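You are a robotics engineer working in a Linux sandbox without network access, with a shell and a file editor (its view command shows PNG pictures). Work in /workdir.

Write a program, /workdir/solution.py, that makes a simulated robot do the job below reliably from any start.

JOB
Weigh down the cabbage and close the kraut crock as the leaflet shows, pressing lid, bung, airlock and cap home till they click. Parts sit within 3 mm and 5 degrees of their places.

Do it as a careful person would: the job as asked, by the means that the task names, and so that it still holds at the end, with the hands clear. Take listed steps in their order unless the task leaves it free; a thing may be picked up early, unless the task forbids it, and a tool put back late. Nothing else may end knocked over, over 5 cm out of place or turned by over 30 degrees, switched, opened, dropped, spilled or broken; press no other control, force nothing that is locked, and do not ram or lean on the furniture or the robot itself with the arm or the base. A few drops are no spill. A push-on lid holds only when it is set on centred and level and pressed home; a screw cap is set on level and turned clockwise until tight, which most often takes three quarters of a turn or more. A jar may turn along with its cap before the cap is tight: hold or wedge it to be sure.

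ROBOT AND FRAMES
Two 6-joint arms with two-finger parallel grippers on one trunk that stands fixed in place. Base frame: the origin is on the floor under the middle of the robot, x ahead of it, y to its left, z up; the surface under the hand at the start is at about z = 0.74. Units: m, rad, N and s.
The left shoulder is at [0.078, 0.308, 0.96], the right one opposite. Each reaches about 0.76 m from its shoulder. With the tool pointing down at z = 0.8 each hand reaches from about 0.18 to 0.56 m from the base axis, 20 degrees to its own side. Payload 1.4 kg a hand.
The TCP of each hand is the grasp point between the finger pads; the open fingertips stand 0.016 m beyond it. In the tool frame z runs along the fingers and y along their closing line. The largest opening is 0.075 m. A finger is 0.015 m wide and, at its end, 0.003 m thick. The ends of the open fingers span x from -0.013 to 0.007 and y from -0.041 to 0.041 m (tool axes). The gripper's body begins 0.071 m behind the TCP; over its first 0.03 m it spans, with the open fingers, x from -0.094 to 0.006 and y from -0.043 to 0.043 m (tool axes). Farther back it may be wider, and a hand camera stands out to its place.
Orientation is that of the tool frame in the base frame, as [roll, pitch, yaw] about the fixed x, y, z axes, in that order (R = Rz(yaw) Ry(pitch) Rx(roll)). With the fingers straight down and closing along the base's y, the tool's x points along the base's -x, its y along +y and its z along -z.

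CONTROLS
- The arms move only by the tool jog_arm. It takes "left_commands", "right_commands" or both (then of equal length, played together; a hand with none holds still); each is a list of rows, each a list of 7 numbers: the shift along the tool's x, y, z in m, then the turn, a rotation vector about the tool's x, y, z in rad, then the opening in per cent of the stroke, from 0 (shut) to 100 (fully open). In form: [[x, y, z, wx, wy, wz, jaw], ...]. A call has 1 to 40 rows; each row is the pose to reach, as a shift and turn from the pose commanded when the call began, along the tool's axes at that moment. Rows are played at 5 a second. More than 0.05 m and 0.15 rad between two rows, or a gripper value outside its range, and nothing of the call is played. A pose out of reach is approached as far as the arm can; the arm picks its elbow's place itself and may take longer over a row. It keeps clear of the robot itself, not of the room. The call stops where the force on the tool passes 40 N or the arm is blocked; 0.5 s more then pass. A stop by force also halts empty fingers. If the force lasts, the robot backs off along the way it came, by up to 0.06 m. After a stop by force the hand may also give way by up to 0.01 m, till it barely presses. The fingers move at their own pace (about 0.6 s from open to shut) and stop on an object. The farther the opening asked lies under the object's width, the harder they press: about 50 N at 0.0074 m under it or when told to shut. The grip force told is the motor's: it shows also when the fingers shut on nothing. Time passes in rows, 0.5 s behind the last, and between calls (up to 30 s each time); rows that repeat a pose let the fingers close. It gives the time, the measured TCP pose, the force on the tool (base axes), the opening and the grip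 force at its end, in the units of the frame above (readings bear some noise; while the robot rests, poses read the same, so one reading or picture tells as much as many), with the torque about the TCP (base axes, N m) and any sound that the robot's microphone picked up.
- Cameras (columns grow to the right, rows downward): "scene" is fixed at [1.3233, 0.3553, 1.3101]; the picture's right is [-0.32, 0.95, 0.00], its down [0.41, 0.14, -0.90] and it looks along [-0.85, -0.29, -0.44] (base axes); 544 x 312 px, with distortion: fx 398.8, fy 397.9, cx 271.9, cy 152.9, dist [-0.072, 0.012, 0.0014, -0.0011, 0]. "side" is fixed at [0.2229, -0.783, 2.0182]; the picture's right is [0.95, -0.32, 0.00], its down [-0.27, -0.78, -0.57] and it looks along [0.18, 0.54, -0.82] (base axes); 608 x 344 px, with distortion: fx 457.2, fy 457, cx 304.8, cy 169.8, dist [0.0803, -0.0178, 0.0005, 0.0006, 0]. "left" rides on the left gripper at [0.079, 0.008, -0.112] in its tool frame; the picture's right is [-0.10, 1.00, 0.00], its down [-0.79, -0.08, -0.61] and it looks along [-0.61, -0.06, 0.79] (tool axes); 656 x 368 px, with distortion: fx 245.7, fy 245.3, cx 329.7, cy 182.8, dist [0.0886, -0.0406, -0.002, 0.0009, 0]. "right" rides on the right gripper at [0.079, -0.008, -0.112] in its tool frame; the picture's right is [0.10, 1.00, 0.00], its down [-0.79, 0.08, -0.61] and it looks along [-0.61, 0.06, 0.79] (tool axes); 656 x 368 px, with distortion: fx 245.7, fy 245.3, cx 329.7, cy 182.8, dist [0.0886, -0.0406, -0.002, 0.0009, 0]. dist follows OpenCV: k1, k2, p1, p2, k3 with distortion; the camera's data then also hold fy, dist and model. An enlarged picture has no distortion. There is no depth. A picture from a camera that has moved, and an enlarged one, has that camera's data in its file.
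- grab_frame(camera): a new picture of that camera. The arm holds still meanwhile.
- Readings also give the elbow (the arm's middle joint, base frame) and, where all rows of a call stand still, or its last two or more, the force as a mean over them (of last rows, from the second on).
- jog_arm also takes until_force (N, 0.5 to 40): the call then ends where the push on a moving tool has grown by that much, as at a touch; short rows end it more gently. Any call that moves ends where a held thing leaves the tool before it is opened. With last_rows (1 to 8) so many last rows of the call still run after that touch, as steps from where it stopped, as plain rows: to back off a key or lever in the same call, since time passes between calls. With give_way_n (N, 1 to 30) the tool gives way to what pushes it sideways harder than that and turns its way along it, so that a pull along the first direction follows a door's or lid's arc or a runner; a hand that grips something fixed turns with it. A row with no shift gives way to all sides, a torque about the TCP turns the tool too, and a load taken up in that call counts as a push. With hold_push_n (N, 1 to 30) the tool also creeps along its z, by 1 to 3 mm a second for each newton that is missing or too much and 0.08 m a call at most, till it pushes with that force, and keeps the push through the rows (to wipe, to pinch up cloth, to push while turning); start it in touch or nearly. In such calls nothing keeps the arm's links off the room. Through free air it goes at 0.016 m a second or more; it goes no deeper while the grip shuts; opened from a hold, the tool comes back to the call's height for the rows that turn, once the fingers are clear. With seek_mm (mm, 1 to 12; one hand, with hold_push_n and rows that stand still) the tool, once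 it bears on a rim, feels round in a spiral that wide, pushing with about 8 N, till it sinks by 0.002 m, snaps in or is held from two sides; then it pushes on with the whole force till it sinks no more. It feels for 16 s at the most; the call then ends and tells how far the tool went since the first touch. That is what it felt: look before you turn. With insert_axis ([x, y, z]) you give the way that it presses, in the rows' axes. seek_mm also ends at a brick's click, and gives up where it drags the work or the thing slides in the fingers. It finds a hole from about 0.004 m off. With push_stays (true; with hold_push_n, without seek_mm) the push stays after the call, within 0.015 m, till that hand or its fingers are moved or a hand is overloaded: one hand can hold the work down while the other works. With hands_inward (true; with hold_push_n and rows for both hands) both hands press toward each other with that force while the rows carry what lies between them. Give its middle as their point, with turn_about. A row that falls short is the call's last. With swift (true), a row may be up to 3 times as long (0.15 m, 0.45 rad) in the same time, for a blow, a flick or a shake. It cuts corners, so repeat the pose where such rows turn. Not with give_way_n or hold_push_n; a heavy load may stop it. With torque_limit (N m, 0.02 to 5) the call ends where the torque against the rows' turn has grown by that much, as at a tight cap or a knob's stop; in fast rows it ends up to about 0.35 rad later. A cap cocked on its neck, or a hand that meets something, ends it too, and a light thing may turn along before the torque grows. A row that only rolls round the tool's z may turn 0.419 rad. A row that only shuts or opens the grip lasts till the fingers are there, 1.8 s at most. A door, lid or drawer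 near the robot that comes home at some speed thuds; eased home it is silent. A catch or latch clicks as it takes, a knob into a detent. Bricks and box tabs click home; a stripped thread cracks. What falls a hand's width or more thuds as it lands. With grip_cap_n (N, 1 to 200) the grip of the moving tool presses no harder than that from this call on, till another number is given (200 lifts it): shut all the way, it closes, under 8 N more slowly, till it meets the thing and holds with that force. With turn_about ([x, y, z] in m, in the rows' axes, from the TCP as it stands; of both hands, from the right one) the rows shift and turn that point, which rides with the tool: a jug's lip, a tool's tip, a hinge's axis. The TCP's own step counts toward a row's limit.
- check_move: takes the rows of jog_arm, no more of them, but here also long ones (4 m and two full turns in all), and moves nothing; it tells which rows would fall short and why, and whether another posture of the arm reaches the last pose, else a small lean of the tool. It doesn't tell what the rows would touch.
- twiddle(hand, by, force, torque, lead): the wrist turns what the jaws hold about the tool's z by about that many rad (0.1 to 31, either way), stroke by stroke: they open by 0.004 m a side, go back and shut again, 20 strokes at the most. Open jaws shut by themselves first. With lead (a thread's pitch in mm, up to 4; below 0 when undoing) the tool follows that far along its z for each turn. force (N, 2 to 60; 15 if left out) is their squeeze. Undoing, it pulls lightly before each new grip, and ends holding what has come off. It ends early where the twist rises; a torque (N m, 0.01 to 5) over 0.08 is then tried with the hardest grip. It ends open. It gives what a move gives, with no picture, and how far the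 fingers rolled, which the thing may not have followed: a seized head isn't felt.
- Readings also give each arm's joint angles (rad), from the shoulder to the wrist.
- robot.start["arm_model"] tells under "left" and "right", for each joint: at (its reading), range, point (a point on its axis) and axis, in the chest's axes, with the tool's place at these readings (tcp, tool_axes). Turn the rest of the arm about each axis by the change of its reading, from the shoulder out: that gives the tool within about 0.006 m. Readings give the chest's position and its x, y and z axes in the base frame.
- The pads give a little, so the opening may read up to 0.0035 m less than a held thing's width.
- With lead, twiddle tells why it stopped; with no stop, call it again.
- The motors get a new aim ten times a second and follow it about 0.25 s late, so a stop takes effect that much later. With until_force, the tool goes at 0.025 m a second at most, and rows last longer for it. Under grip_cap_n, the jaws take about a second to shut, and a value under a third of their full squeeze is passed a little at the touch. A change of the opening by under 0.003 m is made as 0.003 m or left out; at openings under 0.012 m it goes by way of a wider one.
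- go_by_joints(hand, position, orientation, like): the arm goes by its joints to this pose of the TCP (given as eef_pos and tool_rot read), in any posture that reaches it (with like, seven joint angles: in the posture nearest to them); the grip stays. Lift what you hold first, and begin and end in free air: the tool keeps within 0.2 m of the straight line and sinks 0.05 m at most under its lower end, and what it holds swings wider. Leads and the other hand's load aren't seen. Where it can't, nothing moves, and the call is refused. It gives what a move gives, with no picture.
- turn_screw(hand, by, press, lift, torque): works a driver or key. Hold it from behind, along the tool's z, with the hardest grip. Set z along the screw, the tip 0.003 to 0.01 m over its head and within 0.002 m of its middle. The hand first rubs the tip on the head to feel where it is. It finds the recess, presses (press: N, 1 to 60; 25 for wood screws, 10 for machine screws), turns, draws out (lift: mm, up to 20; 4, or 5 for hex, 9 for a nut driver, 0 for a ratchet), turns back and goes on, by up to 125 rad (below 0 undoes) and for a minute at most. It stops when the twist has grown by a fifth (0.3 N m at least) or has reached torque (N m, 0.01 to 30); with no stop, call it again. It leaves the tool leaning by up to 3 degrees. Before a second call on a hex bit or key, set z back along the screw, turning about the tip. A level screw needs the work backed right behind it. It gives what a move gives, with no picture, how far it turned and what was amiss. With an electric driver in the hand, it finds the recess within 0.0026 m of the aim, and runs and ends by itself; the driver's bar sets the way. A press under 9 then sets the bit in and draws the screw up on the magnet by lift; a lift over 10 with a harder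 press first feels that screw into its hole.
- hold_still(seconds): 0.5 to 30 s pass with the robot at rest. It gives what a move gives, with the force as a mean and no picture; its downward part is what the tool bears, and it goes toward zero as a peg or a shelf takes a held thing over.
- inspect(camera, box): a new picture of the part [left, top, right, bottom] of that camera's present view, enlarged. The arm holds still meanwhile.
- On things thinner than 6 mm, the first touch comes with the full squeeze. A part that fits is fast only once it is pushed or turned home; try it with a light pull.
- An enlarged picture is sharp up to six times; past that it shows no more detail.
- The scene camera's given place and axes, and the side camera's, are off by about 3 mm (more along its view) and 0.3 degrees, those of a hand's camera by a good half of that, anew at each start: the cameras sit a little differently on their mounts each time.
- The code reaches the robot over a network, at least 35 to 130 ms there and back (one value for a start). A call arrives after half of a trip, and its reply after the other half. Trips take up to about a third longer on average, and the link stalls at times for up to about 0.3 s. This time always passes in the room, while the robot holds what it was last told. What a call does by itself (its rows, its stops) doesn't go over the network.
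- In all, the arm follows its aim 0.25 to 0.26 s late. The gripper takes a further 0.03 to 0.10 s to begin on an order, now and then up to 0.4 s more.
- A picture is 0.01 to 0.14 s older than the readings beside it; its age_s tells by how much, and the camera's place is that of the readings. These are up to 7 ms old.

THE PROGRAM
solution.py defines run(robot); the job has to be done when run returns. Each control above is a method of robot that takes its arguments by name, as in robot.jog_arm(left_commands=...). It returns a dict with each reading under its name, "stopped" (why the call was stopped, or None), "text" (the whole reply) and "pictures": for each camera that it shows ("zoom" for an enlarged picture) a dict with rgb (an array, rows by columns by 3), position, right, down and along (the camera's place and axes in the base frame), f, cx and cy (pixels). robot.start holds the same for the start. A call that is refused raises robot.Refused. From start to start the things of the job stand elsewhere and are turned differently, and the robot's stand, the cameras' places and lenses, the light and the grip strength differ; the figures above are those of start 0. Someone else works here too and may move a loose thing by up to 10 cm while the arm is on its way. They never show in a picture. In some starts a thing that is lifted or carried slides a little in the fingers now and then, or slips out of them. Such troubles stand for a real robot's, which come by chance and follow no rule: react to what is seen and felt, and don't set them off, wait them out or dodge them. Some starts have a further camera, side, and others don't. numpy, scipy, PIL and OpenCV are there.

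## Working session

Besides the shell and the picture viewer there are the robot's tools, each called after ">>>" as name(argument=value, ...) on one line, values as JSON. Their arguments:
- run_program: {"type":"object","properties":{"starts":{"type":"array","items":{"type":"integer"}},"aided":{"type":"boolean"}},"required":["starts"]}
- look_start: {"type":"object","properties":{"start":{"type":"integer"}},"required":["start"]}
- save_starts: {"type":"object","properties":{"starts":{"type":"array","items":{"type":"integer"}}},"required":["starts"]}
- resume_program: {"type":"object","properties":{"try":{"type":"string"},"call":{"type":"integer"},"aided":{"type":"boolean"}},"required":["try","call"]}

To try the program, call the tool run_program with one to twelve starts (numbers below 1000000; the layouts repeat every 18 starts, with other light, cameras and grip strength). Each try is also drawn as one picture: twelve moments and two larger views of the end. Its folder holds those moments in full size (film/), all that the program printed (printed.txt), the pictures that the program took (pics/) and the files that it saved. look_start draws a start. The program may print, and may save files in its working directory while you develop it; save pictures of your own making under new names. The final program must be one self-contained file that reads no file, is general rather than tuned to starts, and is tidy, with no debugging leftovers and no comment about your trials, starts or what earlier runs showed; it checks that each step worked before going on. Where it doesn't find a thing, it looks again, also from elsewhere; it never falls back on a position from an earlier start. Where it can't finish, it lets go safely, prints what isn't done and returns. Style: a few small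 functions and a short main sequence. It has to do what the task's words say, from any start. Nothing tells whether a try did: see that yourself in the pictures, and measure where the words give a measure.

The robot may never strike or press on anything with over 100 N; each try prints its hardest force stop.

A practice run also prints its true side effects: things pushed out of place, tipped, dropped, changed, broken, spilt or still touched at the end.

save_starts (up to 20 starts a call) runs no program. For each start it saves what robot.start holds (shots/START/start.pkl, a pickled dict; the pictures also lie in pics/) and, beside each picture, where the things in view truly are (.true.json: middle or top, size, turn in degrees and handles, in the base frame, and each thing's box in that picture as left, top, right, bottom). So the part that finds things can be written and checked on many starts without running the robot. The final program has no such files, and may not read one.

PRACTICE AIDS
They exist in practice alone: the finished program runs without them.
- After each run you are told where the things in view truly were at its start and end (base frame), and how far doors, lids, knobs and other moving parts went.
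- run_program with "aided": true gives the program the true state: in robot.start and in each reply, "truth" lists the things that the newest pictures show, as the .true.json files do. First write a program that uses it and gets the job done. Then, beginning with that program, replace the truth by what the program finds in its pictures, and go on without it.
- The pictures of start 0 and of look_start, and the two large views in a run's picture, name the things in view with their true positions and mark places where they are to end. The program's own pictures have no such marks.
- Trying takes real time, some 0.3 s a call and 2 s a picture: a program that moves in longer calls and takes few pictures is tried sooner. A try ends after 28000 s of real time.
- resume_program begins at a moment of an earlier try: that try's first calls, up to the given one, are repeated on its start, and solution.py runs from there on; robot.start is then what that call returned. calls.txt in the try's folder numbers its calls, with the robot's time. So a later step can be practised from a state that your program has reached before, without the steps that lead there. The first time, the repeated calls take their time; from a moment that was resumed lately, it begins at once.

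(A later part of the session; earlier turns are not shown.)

View /workdir/tmp/m.png

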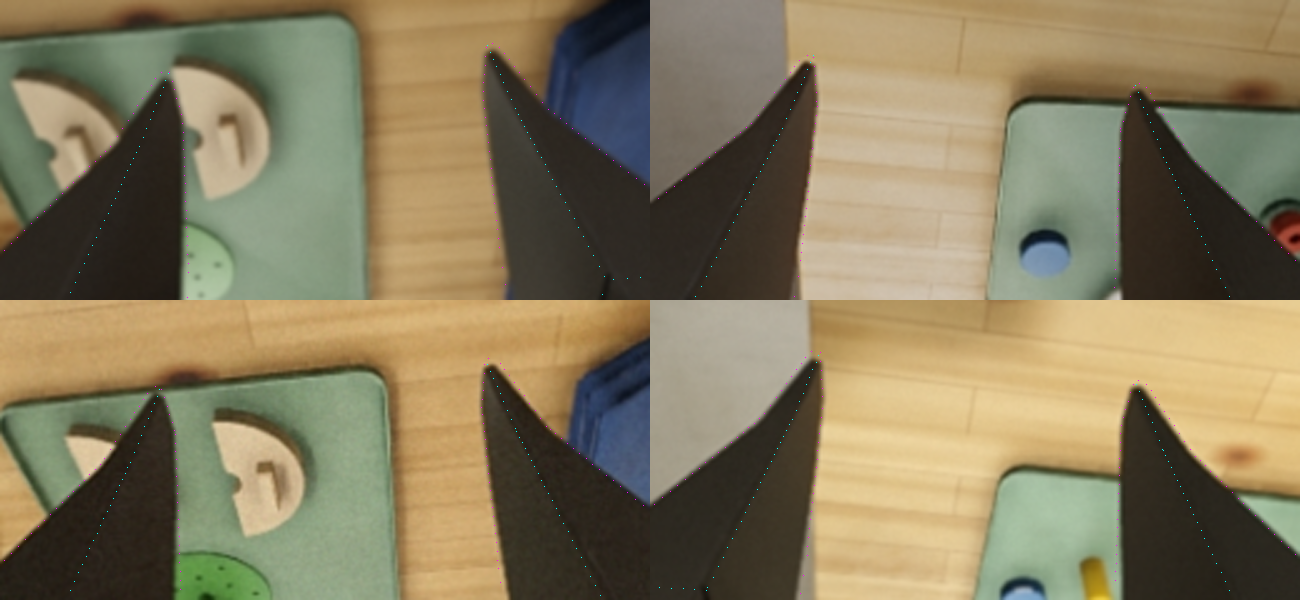

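```bash
cd /workdir; ls; ls dev tmp runs; cat dev/geo.py
```

```text
dev
pics
runs
shots
solution.py
start0
tmp
dev:
__pycache__
dbg.py
geo.py
kin.py
truth.py

runs:
002_start1
003_start1
004_start1
004_start8
005_start2
006_start2
007_start12
008_start1

tmp:
m.png
m2.png
mont.py
scenes0.png
scenes1.png
sides.png
t1.py
t2.py
t3.py
t4.py
t5.py
t6.py
t7.py
t8.py
true6.pkl
util.py
import cv2
import numpy as np
from numpy.linalg import inv, norm
from scipy.optimize import least_squares
from scipy.spatial.transform import Rotation

MM, DEG = 1e-3, np.pi / 180
UP = np.array([0.0, 0.0, 1.0])
TABLE, TRAY = 0.74, 0.744


# ---------------------------------------------------------------- poses

def pose(position=(0, 0, 0), turn=np.eye(3)):
    """Make a 4x4 pose from a position and a rotation matrix or vector."""
    T = np.eye(4)
    T[:3, :3] = turn if np.ndim(turn) == 2 else Rotation.from_rotvec(turn).as_matrix()
    T[:3, 3] = position
    return T


def spin(axis, angle, position=(0, 0, 0)):
    """Make a pose that is turned about the x, y or z axis (0, 1, 2)."""
    T = pose(position)
    i, j = (axis + 1) % 3, (axis + 2) % 3
    T[i, i] = T[j, j] = np.cos(angle)
    T[j, i], T[i, j] = np.sin(angle), -np.sin(angle)
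    return T


def carry(T, points):
    return np.asarray(points) @ T[:3, :3].T + T[:3, 3]


def raised(T, height):
    return pose(height * UP) @ T


def turn_of(T):
    return Rotation.from_matrix(T[:3, :3]).as_rotvec()


def bearing(v):
    return np.arctan2(v[1], v[0])


def lean(T):
    return np.arccos(min(T[2, 2], 1))


def apart(A, B):
    """The level distance between two poses."""
    return norm((A - B)[:2, 3])


def unit(v):
    return v / (norm(v, axis=-1, keepdims=True) + 1e-12)


# ---------------------------------------------------------------- shapes

class Shape:
    """A solid as triangles, and as edges with the normals of the two faces that meet there."""

    def __init__(self, triangles, edges):
        self.triangles, self.edges = triangles, edges

    def __add__(self, other):
        return Shape(np.vstack([self.triangles, other.triangles]), np.vstack([self.edges, other.edges]))

    def at(self, T):
        ends, normals = self.edges[:, :2], self.edges[:, 2:]
        return Shape(carry(T, self.triangles), np.hstack([carry(T, ends), normals @ T[:3, :3].T]))


def loft(rings, clear=False):
    """Skin anticlockwise rings of points (mm), listed from the underside round to the top."""
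    a = np.array(rings, float) * MM
    b = np.roll(a, -1, 1)
    normal = unit(np.cross(b[1:] - a[:-1], a[1:] - b[:-1]))
    triangles = np.vstack([np.stack([a[:-1], b[:-1], b[1:]], 2), np.stack([a[:-1], b[1:], a[1:]], 2)])
    edges = np.vstack([np.stack([a[1:-1], b[1:-1], normal[:-1], normal[1:]], 2),
                       np.stack([a[:-1], a[1:], np.roll(normal, 1, 1), normal], 2)])
    return Shape(triangles.reshape(-1, 3, 3)[:0 if clear else None], edges.reshape(-1, 4, 3))


def arc(radius, first, last, count):
    angle = np.linspace(first, last, count) * DEG
    return radius * np.c_[np.cos(angle), np.sin(angle)]


def box(x0, x1, y0, y1):
    return [(x0, y0), (x1, y0), (x1, y1), (x0, y1)]


def lathe(*profile, clear=False):
    """A round body from (radius, height) pairs in mm."""
    return loft([np.c_[arc(r, 0, 354, 60), np.full(60, z)] for r, z in profile], clear)


def prism(*levels):
    """A body with flat ends from (outline, height) pairs in mm."""
    rings = [np.c_[outline, np.full(len(outline), z)] for outline, z in levels]
    return loft([0 * rings[0] + rings[0].mean(0), *rings, 0 * rings[-1] + rings[-1].mean(0)])


def fingers(gap):
    """Both fingers in the tool's frame."""
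    finger = prism((box(-60, 7, 2, 22), -55), (box(-34, 7, 0, 6), -12), (box(-6.5, 7, 0, 2.3), 16))
    other = Shape(finger.triangles[:, ::-1] * [1, -1, 1], finger.edges * [1, -1, 1])
    return finger.at(pose((0, gap / 2, 0))) + other.at(pose((0, -gap / 2, 0)))


HALF_MOON = np.vstack([arc(61, 1.9, 178.1, 31), arc(12, 170.4, 9.6, 7)]) - [0, 33]
SHAPES = dict(
    crock=lathe((0, 0), (68, 0), (76, 12), (76, 158), (74, 160), (68, 160), (66, 158), (66, 102), (0, 102)),
    plate=lathe((0, 0), (63, 0), (63, 3), (62, 4), (8, 4), (8, 35), (7, 36), (0, 36)),
    stone=prism((HALF_MOON, 0), (HALF_MOON, 18))
    + prism((box(-20, 20, -6, 6), 18), (box(-20, 20, -6, 6), 32), (box(-18, 18, -4, 4), 34)),
    lid=lathe((0, 0), (65, 0), (65, 10), (78, 10), (78, 14), (76, 16), (21, 16), (21, 36), (13.2, 36), (12.2, 35),
              (12.2, 0)),
    bung=lathe((0, 0), (12, 0), (12, 14), (16, 14), (16, 28), (6, 28), (5.2, 27.2), (5.2, 0)),
    cup=lathe((0, 0), (5, 0), (5, 22), (18, 22), (18, 78), (16, 78), (16, 25), (5, 25), clear=True)
    + lathe((0, 25), (5, 25), (5, 62), (0, 62)),
    bell=lathe((0, 0), (11.5, 0), (11.5, 45), (10, 47), (0, 47)),
    cap=lathe((0, 0), (21.5, 0), (21.5, 14.3), (20.3, 15.5), (0, 15.5)))


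# ---------------------------------------------------------------- seeing

class View:
    """A picture with its camera's pose, and the things that are known to stand in the way."""

    def __init__(self, picture, blockers=()):
        axes = np.c_[picture['right'], picture['down'], picture['along']]
        self.T = pose(picture['position'], Rotation.from_matrix(axes).as_matrix())
        self.f, self.centre = picture['f'], np.array([picture['cx'], picture['cy']]) - 0.5
        self.rgb, self.size = picture['rgb'], np.array(picture['rgb'].shape[1::-1])
        self.blockers = list(blockers)
        self.smooth = cv2.GaussianBlur(self.rgb.astype(np.float32), (0, 0), 0.7) + 20
        tone = np.log(self.smooth)
        self.tint = tone[..., ::2] - tone[..., 1:2]
        dy, dx = np.gradient(tone, axis=(0, 1))
        tensor = np.dstack([(dx * dx - dy * dy).sum(2), (2 * dx * dy).sum(2), (dx * dx + dy * dy).sum(2)])
        tensor = cv2.GaussianBlur(tensor, (0, 0), 1.2)
        self.grain = cv2.GaussianBlur(tensor[..., :2] / (tensor[..., 2:] + 0.03 ** 2), (0, 0), 1)

    def project(self, points):
        return self.centre + self.f * carry(inv(self.T), points)[..., :2] / self.depth(points)[..., None]

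    def depth(self, points):
        return np.maximum((points - self.T[:3, 3]) @ self.T[:3, 2], MM)

    def normals(self, points, directions):
        return unit(self.project(points + 1e-4 * directions) - self.project(points))[:, ::-1] * [1, -1]

    def shows(self, points, *shapes):
        """Tell which points lie in the picture and behind neither a blocker nor one of the shapes."""
        pixels = self.project(points)
        seen = np.all((pixels > 2) & (pixels < self.size - 3), -1)
        for shape in (*shapes, *self.blockers):
            seen[seen] = ~hidden(points[seen], self.T[:3, 3], shape.triangles)
        return seen


def sample(image, pixels):
    flat = pixels.reshape(len(pixels), -1, 2).astype(np.float32)
    values = cv2.remap(image, flat, None, cv2.INTER_LINEAR, borderMode=cv2.BORDER_REPLICATE)
    return values.reshape(*pixels.shape[:-1], -1)


def hidden(points, eye, triangles):
    """Tell which points lie behind one of the triangles."""
    a, b, c = (triangles - eye).transpose(1, 0, 2)
    volume = np.sum(a * np.cross(c, b), 1)
    a, b, c, volume = (x[volume > 1e-13] for x in (a, b, c, volume))
    rays = points - eye - 0.7 * MM * unit(points - eye)
    u, v, w = rays @ np.cross(b, a).T, rays @ np.cross(c, b).T, rays @ np.cross(a, c).T
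    return np.any((u >= 0) & (v >= 0) & (w >= 0) & (u + v + w > volume), 1)


def contour(shape, view, count=500):
    """Give points, their normals in the picture and weights along the shape's visible edges."""
    start, end, left, right = shape.edges.transpose(1, 0, 2)
    facing = [np.sum(n * (view.T[:3, 3] - start), 1) > 0 for n in (left, right)]
    outline = facing[0] != facing[1]
    keep = outline | (np.sum(left * right, 1) < 0.85) & (facing[0] | (len(shape.triangles) < len(start) / 2))
    start, step, weight = start[keep], (end - start)[keep], np.where(outline, 1.0, 0.5)[keep]
    ends = [np.clip(view.project(p), -50, view.size + 50) for p in (start, start + step)]
    marks = np.r_[0, np.cumsum(norm(ends[1] - ends[0], axis=1))]
    where = np.interp(np.arange(0.5, marks[-1], max(marks[-1] / count, 2)), marks, np.arange(len(marks)))
    i = where.astype(int)
    points = start[i] + (where - i)[:, None] * step[i]
    seen = view.shows(points, shape)
    return points[seen], view.normals(points[seen], unit(step[i][seen])), weight[i][seen]


def agreement(view, pixels, normals, weights):
    """Score sets of pixels by how well the picture has edges there that run the right way."""
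    doubled = np.c_[normals[:, 0] ** 2 - normals[:, 1] ** 2, 2 * normals[:, 0] * normals[:, 1]]
    inside = np.all((pixels > 0) & (pixels < view.size), -1)
    return (np.sum(sample(view.grain, pixels) * doubled, -1) * inside) @ weights / weights.sum()


def edges_near(view, pixels, normals, reach):
    """Give the offset (px) and the clearness (0 to 1) of the picture's edges along each normal."""
    across, along = np.arange(-reach - 2, reach + 3), np.array([-3, -1, 1, 3])
    colour = sample(view.smooth, pixels[:, None, None] + across[:, None, None] * normals[:, None, None]
                    + along[:, None] * normals[:, None, None, ::-1] * [1, -1])
    colour /= colour.mean((1, 2), keepdims=True)
    slope = norm((colour[:, 2:] - colour[:, :-2]).mean(2), axis=-1)
    strength = np.maximum(slope - norm(colour[:, 1:-1, 3] - colour[:, 1:-1, 0], axis=-1) / 3, 0)
    before, here, after = slope[:, :-2], slope[:, 1:-1], slope[:, 2:]
    peak = (here > before) & (here >= after)
    offset = across[2:-2] + 0.5 * peak * (after - before) / np.maximum(2 * here - before - after, 1e-6)
    return offset, peak * strength[:, 1:-1] ** 2 / (strength[:, 1:-1] ** 2 + 0.05 ** 2)


def refine(shape, T, view, guess, spread):
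    """Move the pose till the shape's edges lie on the picture's. Give it, and the share of edges that match.

    The pose is drawn toward the guess by the spread: m along and rad about the base's axes."""
    quality = 0.0
    for width in (7, 5, 3.5, 2.5, 1.7, 1.2):
        points, normals, weights = contour(shape.at(T), view)
        if len(points) < 15:
            return T, 0.0
        pixels = view.project(points)
        offset, clear = edges_near(view, pixels, normals, int(2.5 * width) + 2)
        slope = np.c_[view.f * normals, -np.sum(normals * (pixels - view.centre), 1)] @ view.T[:3, :3].T
        J = np.c_[slope, np.cross(points - T[:3, 3], slope)] / view.depth(points)[:, None]
        moved, step = np.r_[(T - guess)[:3, 3], turn_of(T @ inv(guess))], np.zeros(6)
        for _ in range(10):
            vote = clear * np.exp(-0.5 * ((offset - (J @ step)[:, None]) / width) ** 2)
            total = vote.sum(1) + 1e-9
            w = weights * total / (total + 0.3) / (8 * width ** 2)
            step = np.linalg.solve(J.T @ (w[:, None] * J) + np.diag(spread ** -2),
                                   J.T @ (w * (vote * offset).sum(1) / total) - moved / spread ** 2)
        T = pose(T[:3, 3] + step[:3], pose(turn=step[3:])[:3, :3] @ T[:3, :3])
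        quality = np.average(vote.max(1), weights=weights)
    return T, quality


def spread(level, height, tilt, yaw=None):
    """How far a pose may lie from its guess, given in mm and degrees."""
    return np.array([level * MM, level * MM, height * MM, tilt * DEG, tilt * DEG, (yaw or tilt) * DEG])


def measure(shape, guess, view, spread, reach):
    """Slide the shape over the picture by up to reach (m) and refine the likeliest places. Give the best."""
    points, normals, weights = contour(shape.at(guess), view, 250)
    if len(points) < 15:
        return guess, 0.0
    scale = view.f / np.median(view.depth(points))
    steps = np.linspace(-reach, reach, min(int(reach * scale / 1.5) + 2, 70))
    shifts = np.dstack(np.meshgrid(steps, steps)).reshape(-1, 2)
    score = agreement(view, view.project(points) + scale * shifts[:, None], normals, weights)
    fits = []
    for _ in range(3):
        best = shifts[np.argmax(score)]
        fits.append(refine(shape, pose(view.T[:3, :2] @ best) @ guess, view, guess, spread))
        score[norm(shifts - best, axis=1) * scale < 7] = -1
    return max(fits, key=lambda fit: fit[1])
```

```bash
cd /workdir; cat dev/kin.py; echo ------; cat dev/dbg.py; echo ------; cat dev/truth.py; echo ------; cat tmp/util.py; echo -----; cat tmp/mont.py; echo -----; cat solution.py
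```

```text
from geo import *

UPPER_ARM, FOREARM, ELBOW_BEND, WRIST = 0.264, 0.25225, 0.2402, 0.074
TOOL = np.array([0.044, 0.0, 0.1663])
LOW, HIGH = np.array([[-2.5, -1.53, 0.035, -1.535, -1.535, -2.05], [2.5, 2.05, 3.05, 1.535, 1.535, 2.05]])


def forward(base, q):
    """The tool's pose for the joint angles: swing, shoulder, elbow, wrist pitch, wrist yaw, roll."""
    return (spin(2, q[0], base) @ spin(1, q[1], (0.02, 0, 0)) @ spin(1, q[2] - ELBOW_BEND, (0, 0, UPPER_ARM))
            @ spin(1, q[3] + ELBOW_BEND, (0, 0, FOREARM)) @ spin(0, q[4], (0, 0, WRIST)) @ spin(2, q[5]) @ pose(TOOL, np.eye(3)))


def inverse(base, T):
    """The joint angles for a pose of the tool, elbow up, and their smallest margin (rad, below 0 out of reach)."""
    wrist = carry(T, -TOOL) - base
    swing = np.arctan2(wrist[1], wrist[0])
    R = spin(2, -swing)[:3, :3] @ T[:3, :3]
    pitch = np.arctan2(R[0, 2], R[2, 2]) % (2 * np.pi)
    out, up = np.hypot(*wrist[:2]) - 0.02 - WRIST * np.sin(pitch), wrist[2] - WRIST * np.cos(pitch)
    cosine = (out ** 2 + up ** 2 - UPPER_ARM ** 2 - FOREARM ** 2) / (2 * UPPER_ARM * FOREARM)
    bend = np.arccos(np.clip(cosine, -1, 1))
    shoulder = np.arctan2(out, up) - np.arctan2(FOREARM * np.sin(bend), UPPER_ARM + FOREARM * np.cos(bend))
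    q = np.array([swing, shoulder, bend + ELBOW_BEND, pitch - shoulder - bend - ELBOW_BEND, -np.arcsin(R[1, 2]), np.arctan2(R[1, 0], R[1, 1])])
    return q, min(np.min(q - LOW), np.min(HIGH - q), 0.6 - cosine * 0.6 if cosine > 1 else bend / 2)
------
import sys; sys.path.insert(0,'/workdir/tmp'); sys.path.insert(0,'/workdir/dev')
from util import *
import cv2, numpy as np
np.set_printoptions(precision=2,suppress=True,linewidth=200)
def undist(p):
    if 'dist' not in p: return p
    K=np.array([[p['f'],0,p['cx']-.5],[0,p['fy'],p['cy']-.5],[0,0,1]]); K2=K.copy(); K2[1,1]=p['f']
    q=dict(p); q['rgb']=cv2.undistort(p['rgb'],K,np.array(p['dist']),None,K2); q.pop('dist'); q.pop('fy'); return q
def overlay(G,view,shapes,scale=1,im=None,col=(255,0,255),count=300):
    if im is None: im=cv2.resize(view.rgb,None,fx=scale,fy=scale,interpolation=cv2.INTER_CUBIC)
    for s in shapes:
        P,D,W=G.contour(s,view,count)
        for (u,v),w in zip(view.project(P),W):
            x,y=int(round((u+.5)*scale-.5)),int(round((v+.5)*scale-.5))
            cv2.rectangle(im,(x,y),(x+(scale>1),y+(scale>1)),col if w>=1 else (0,255,255),-1)
    return im
------
import json,glob,pickle,numpy as np
from geo import *
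NAMES={'kraut crock':'crock','brine plate':'plate','stone weight':'stone','airlock bell':'bell','crock lid':'lid','bung':'bung','airlock cup':'cup','dust cap':'cap'}
def poses(things):
    out={}
    for t in things:
        k=NAMES.get(t['name'])
        if not k: continue
        T=pose([*t['centre'][:2],t['foot_top_z'][0]],[0,0,t['yaw']*DEG])
        if k=='stone':
            T=T@pose([0,-0.031,0])
            if 'stone' in out and abs(out['stone']-T).max()>0.01: k='stone2'
        out[k]=T
    return out
def layout(s):
    return poses([t for f in sorted(glob.glob(f'/workdir/shots/{s%18}/pics/*.true.json')) for t in json.load(open(f))['things']])
def start(s): return pickle.load(open(f'/workdir/shots/{s}/start.pkl','rb'))
------
import json,cv2,numpy as np
def load(f):
    f=f.replace('.png','')
    p=json.load(open(f+'.json'))
    for k in ('position','right','down','along'): p[k]=np.array(p[k],float)
    p['rgb']=cv2.imread(f+'.png')[...,::-1].copy()
    return p
def project(p,X):
    d=np.asarray(X,float)-p['position']; z=d@p['along']
    x,y=(d@p['right'])/z,(d@p['down'])/z
    if 'dist' in p:
        k1,k2,p1,p2,k3=p['dist']; r2=x*x+y*y; g=1+k1*r2+k2*r2*r2
        x,y=x*g+2*p1*x*y+p2*(r2+2*x*x),y*g+p1*(r2+2*y*y)+2*p2*x*y
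    return np.stack([p['cx']+p['f']*x,p['cy']+p.get('fy',p['f'])*y],-1)
def rectify(p,c,r0,z0,z1,ppm=8,step=5):
    v=np.array([c[0],c[1],0])-p['position']; v[2]=0; v/=np.linalg.norm(v); s=np.array([v[1],-v[0],0])
    rr=np.arange(-r0*ppm,r0*ppm)/ppm; zz=np.arange(z1*ppm,z0*ppm,-1)/ppm
    X=np.array([c[0],c[1],0.74])+rr[None,:,None]*s*1e-3+zz[:,None,None]*np.array([0,0,1e-3])
    uv=project(p,X).astype(np.float32)
    im=cv2.remap(p['rgb'],uv[...,0],uv[...,1],cv2.INTER_CUBIC)
    ov=im.copy()
    for r in range(-r0//step*step,r0,step):
        x=int((r+r0)*ppm); cv2.line(ov,(x,0),(x,im.shape[0]),(255,255,255),1); cv2.putText(im,str(r),(x,12),0,0.35,(0,0,0),1)
    for z in range(z0//step*step,z1,step):
        y=int((z1-z)*ppm); cv2.line(ov,(0,y),(im.shape[1],y),(255,255,255),1); cv2.putText(im,str(z),(0,y),0,0.35,(0,0,0),1)
    return cv2.addWeighted(im,0.8,ov,0.2,0)
def save(f,im): cv2.imwrite(f,im[...,::-1])
def hcat(L):
    h=max(i.shape[0] for i in L)
    return np.hstack([np.pad(i,((0,h-i.shape[0]),(0,0),(0,0))) for i in L])
def vcat(L):
    w=max(i.shape[1] for i in L)
    return np.vstack([np.pad(i,((0,0),(0,w-i.shape[1]),(0,0))) for i in L])
def plan(p,c,z,r0,ppm=4,step=10):
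    rr=np.arange(-r0*ppm,r0*ppm)/ppm
    X=np.array([c[0],c[1],z])+rr[None,:,None]*np.array([1e-3,0,0])-rr[:,None,None]*np.array([0,1e-3,0])
    uv=project(p,X).astype(np.float32)
    im=cv2.remap(p['rgb'],uv[...,0],uv[...,1],cv2.INTER_CUBIC); ov=im.copy()
    for r in range(-r0//step*step,r0,step):
        x=int((r+r0)*ppm); cv2.line(ov,(x,0),(x,im.shape[0]),(255,255,255),1); cv2.putText(im,str(r),(x,12),0,0.35,(0,0,255),1)
        y=int((r0-r)*ppm); cv2.line(ov,(0,y),(im.shape[1],y),(255,255,255),1); cv2.putText(im,str(r),(0,y),0,0.35,(0,0,255),1)
    return cv2.addWeighted(im,0.8,ov,0.2,0)
-----
import sys,cv2,numpy as np
def mont(out,files,cols,scale=1.0):
    ims=[cv2.imread(f) for f in files]
    h=max(i.shape[0] for i in ims); w=max(i.shape[1] for i in ims)
    L=[]
    for f,i in zip(files,ims):
        c=np.zeros((h,w,3),np.uint8); c[:i.shape[0],:i.shape[1]]=i
        c=cv2.resize(c,None,fx=scale,fy=scale,interpolation=cv2.INTER_CUBIC if scale>1 else cv2.INTER_AREA)
        cv2.putText(c,f.split('/')[-1][:-4],(3,14),0,0.5,(0,0,255),1); L.append(c)
    while len(L)%cols: L.append(L[0]*0)
    cv2.imwrite(out,np.vstack([np.hstack(L[i:i+cols]) for i in range(0,len(L),cols)]))
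if __name__=='__main__':
    mont(sys.argv[1],sys.argv[4:],int(sys.argv[2]),float(sys.argv[3]))
-----
import sys; sys.path.insert(0,'/workdir/dev')
from kin import *
import pickle
def aim(h,t,r=0): return Rotation.from_euler('ZYZ',[h*DEG,-t*DEG,r*DEG]).as_matrix()@np.diag([-1.,1,-1])
def rd(o,h): return pose(o[h+'_eef_pos'],Rotation.from_euler('xyz',o[h+'_tool_rot']).as_matrix())
def run(robot):
    cmd={h:rd(robot.start,h) for h in('left','right')}
    def move(h,T,jaw=100,step=0.04):
        D=inv(cmd[h])@T; rv=turn_of(D)
        n=int(max(np.linalg.norm(D[:3,3])/step,np.linalg.norm(rv)/0.14))+1
        rows=[[*(D[:3,3]*k/n),*(rv*k/n),jaw] for k in range(1,n+1)]
        o=robot.jog_arm(**{h+'_commands':rows+rows[-1:]*3}); cmd[h]=T
        print(o[h+'_eef_pos'],o[h+'_tool_rot'],o[h+'_finger_gap'])
    v=View(robot.start['pictures']['scene'])
    def zoom(X,r):
        (u,w),z=v.project(np.array(X)); s=r*v.f/z
        robot.inspect(camera='scene',box=[int(u-s),int(max(0,w-s*0.57)),int(u+s),int(max(0,w-s*0.57)+s*1.14)])
    p=np.array([0.33,-0.3,0.9])
    az=np.degrees(np.arctan2(*(p-v.T[:3,3])[1::-1])); print(az)
    for h in(az-90,az):
        move('right',pose(p,aim(h,0)),50); zoom(p+[0,0,0.07],0.2); zoom(p+[0,0,0.025],0.09)
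    move('right',pose(p,aim(0,0)),100)
    for j in(100,40,0):
        move('right',cmd['right'],j)
        robot.inspect(camera='right',box=[200,120,460,266])
    robot.inspect(camera='right',box=[0,0,656,368])
    robot.grab_frame(camera='right')
```

View /workdir/start0/pics/000_scene.png

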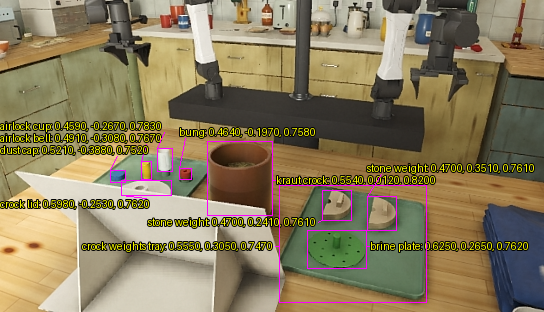

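View /workdir/start0/pics/000_side.png

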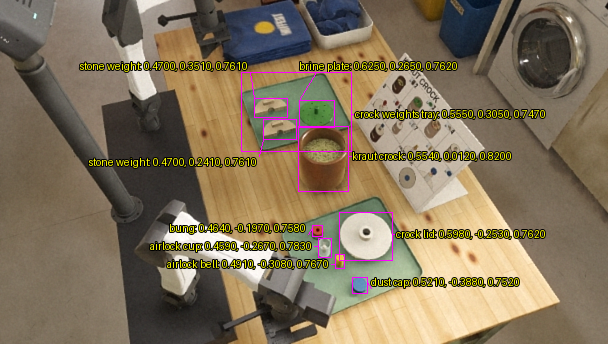

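```bash
cd /workdir; cat tmp/t6.py; echo ----; cat tmp/t7.py; echo ----; cat tmp/t8.py; ls pics runs/007_start12 runs/007_start12/pics | head -80; cat runs/007_start12/calls.txt | head -20
```

```text
import sys; sys.path.insert(0,'/workdir/dev')
from dbg import *
from geo import *
from truth import *
st={}
for s in range(18):
    P=layout(s); S=start(s); sh={k:SHAPES[k.strip('2')].at(T) for k,T in P.items()}
    allt=np.vstack([x.triangles for x in sh.values()])
    for c in('scene','side'):
        v=View(undist(S['pictures'][c]))
        seen=[NAMES.get(t['name']) for t in json.load(open(f'shots/{s}/pics/000_{c}.true.json'))['things']]
        for k in sh:
            if k not in seen: continue
            tri=sh[k].triangles; n=np.cross(tri[:,1]-tri[:,0],tri[:,2]-tri[:,0]); a=np.maximum(np.sum(n*(v.T[:3,3]-tri[:,0]),1),0)
            pts=tri[np.random.choice(len(a),100,p=a/a.sum())].mean(1); ok=~hidden(pts,v.T[:3,3],allt)
            if ok.sum()<40: continue
            t=v.sample(v.project(pts[ok])[0][None])[0]
            st.setdefault(k,[]).append(np.r_[np.median(t[:,0]-t[:,1]),np.median(t[:,2]-t[:,1]),np.exp(np.median(t[:,1]))-20])
        for k,p in(('tray',(P['lid'][:3,3]+P['cap'][:3,3])/2*0+carry(P['bung'],[0.17,0.0,0])),('wood',P['crock'][:3,3]*[0.7,0.7,1])):
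            t=v.sample(v.project(p)[0][None,None])[0,0]; st.setdefault(k,[]).append([t[0]-t[1],t[2]-t[1],np.exp(t[1])-20])
for k,v in st.items():
    print(k,len(v),*[np.percentile(np.array(v)[:,i],[5,20,50,80,95]) for i in range(3)])
----
import sys; sys.path.insert(0,'/workdir/dev')
from kin import *
from truth import *
def aim(h,t): return spin(2,h*DEG)@spin(1,np.pi-t*DEG)
def mint(base,p,offs=(0,)):
    az=np.degrees(np.arctan2(*(p-base)[1::-1]))
    for t in range(0,85,5):
        if any(inverse(base,pose(p)@aim(az+o,t))[1]>0.12 for o in offs): return t
    return 99
B=dict(L=np.array([0.06,0.3,0.96]),R=np.array([0.06,-0.3,0.96]))
for s in range(18):
    P=layout(s); c=P['crock'][:3,3]; line=f'{s:2d} '
    for a,b in B.items():
        line+=f"| {a} r={np.hypot(*(c-b)[:2]):.3f} place "+' '.join(f'{mint(b,np.r_[c[:2],z]):2d}' for z in(0.88,0.955,0.99,1.03,1.06))
        line+=' pick '+' '.join(f'{k[:2]}{mint(b,P[k][:3,3]+[0,0,0.1]):2d}' for k in(('plate','stone','stone2','lid','cap') if a=='L' else('lid','bung','cap','stone','stone2')))
    print(line)
----
import sys; sys.path.insert(0,'/workdir/dev')
from dbg import *
import geo as G
from geo import *
from truth import *
def rd(o,h): return pose(o[h+'_eef_pos'],Rotation.from_euler('xyz',o[h+'_tool_rot']).as_matrix())
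R={'left':[],'right':[]}; ims=[]
for s in range(18):
    S=start(s)
    for h in R:
        p=undist(S['pictures'][h]); p['rgb']=cv2.resize(p['rgb'][120:240,200:460],None,fx=2.5,fy=2.5,interpolation=cv2.INTER_CUBIC); p['f']*=2.5; p['cx']=(p['cx']-200)*2.5; p['cy']=(p['cy']-120)*2.5
        v=View(p); v.T=inv(rd(S,h))@v.T
        T,q=measure(fingers(0.075),pose(),v,spread(5,5,0.1),0.006)
        R[h].append([*T[:3,3]*1e3,q])
        if s in(0,12): ims.append(overlay(G,v,[fingers(0.075).at(T)]))
for h in R: print(h,np.mean(R[h],0),np.std(R[h],0)); print(np.array(R[h]).T.round(1))
save('tmp/m.png',vcat([hcat(ims[:2]),hcat(ims[2:])]))
pics:

runs/007_start12:
calls.txt
film
film.png
log.pkl
pics
printed.txt
solution.py

runs/007_start12/pics:
000_left.json
000_left.png
000_right.json
000_right.png
000_scene.json
000_scene.png
000_side.json
000_side.png
002_right.json
002_right.png
004_right.json
004_right.png
007_right.json
007_right.png
009_right.json
009_right.png
011_right.json
011_right.png
014_right.json
014_right.png
016_right.json
016_right.png
018_right.json
018_right.png
021_right.json
021_right.png
023_right.json
023_right.png
025_right.json
025_right.png
028_right.json
028_right.png
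031_right.json
031_right.png
034_right.json
034_right.png
036_right.json
036_right.png
038_right.json
038_right.png
041_right.json
041_right.png
043_right.json
043_right.png
045_right.json
045_right.png
048_right.json
048_right.png
050_right.json
050_right.png
052_right.json
052_right.png
056_left.json
056_left.png
058_left.json
058_left.png
061_left.json
061_left.png
063_left.json
063_left.png
065_left.json
065_left.png
068_left.json
068_left.png
070_left.json
070_left.png
072_left.json
072_left.png
1 2.8 s jog_arm
2 2.8 s grab_frame
3 4.2 s jog_arm
4 4.2 s grab_frame
5 5.6 s jog_arm
6 5.7 s grab_frame
7 7.6 s jog_arm
8 7.7 s grab_frame
9 9.8 s jog_arm
10 9.9 s grab_frame
11 11.6 s jog_arm
12 11.7 s grab_frame
13 13.5 s jog_arm
14 13.6 s grab_frame
15 15.3 s jog_arm
16 15.4 s grab_frame
17 16.8 s jog_arm
18 16.8 s grab_frame
19 18.0 s jog_arm
20 18.0 s grab_frame
```

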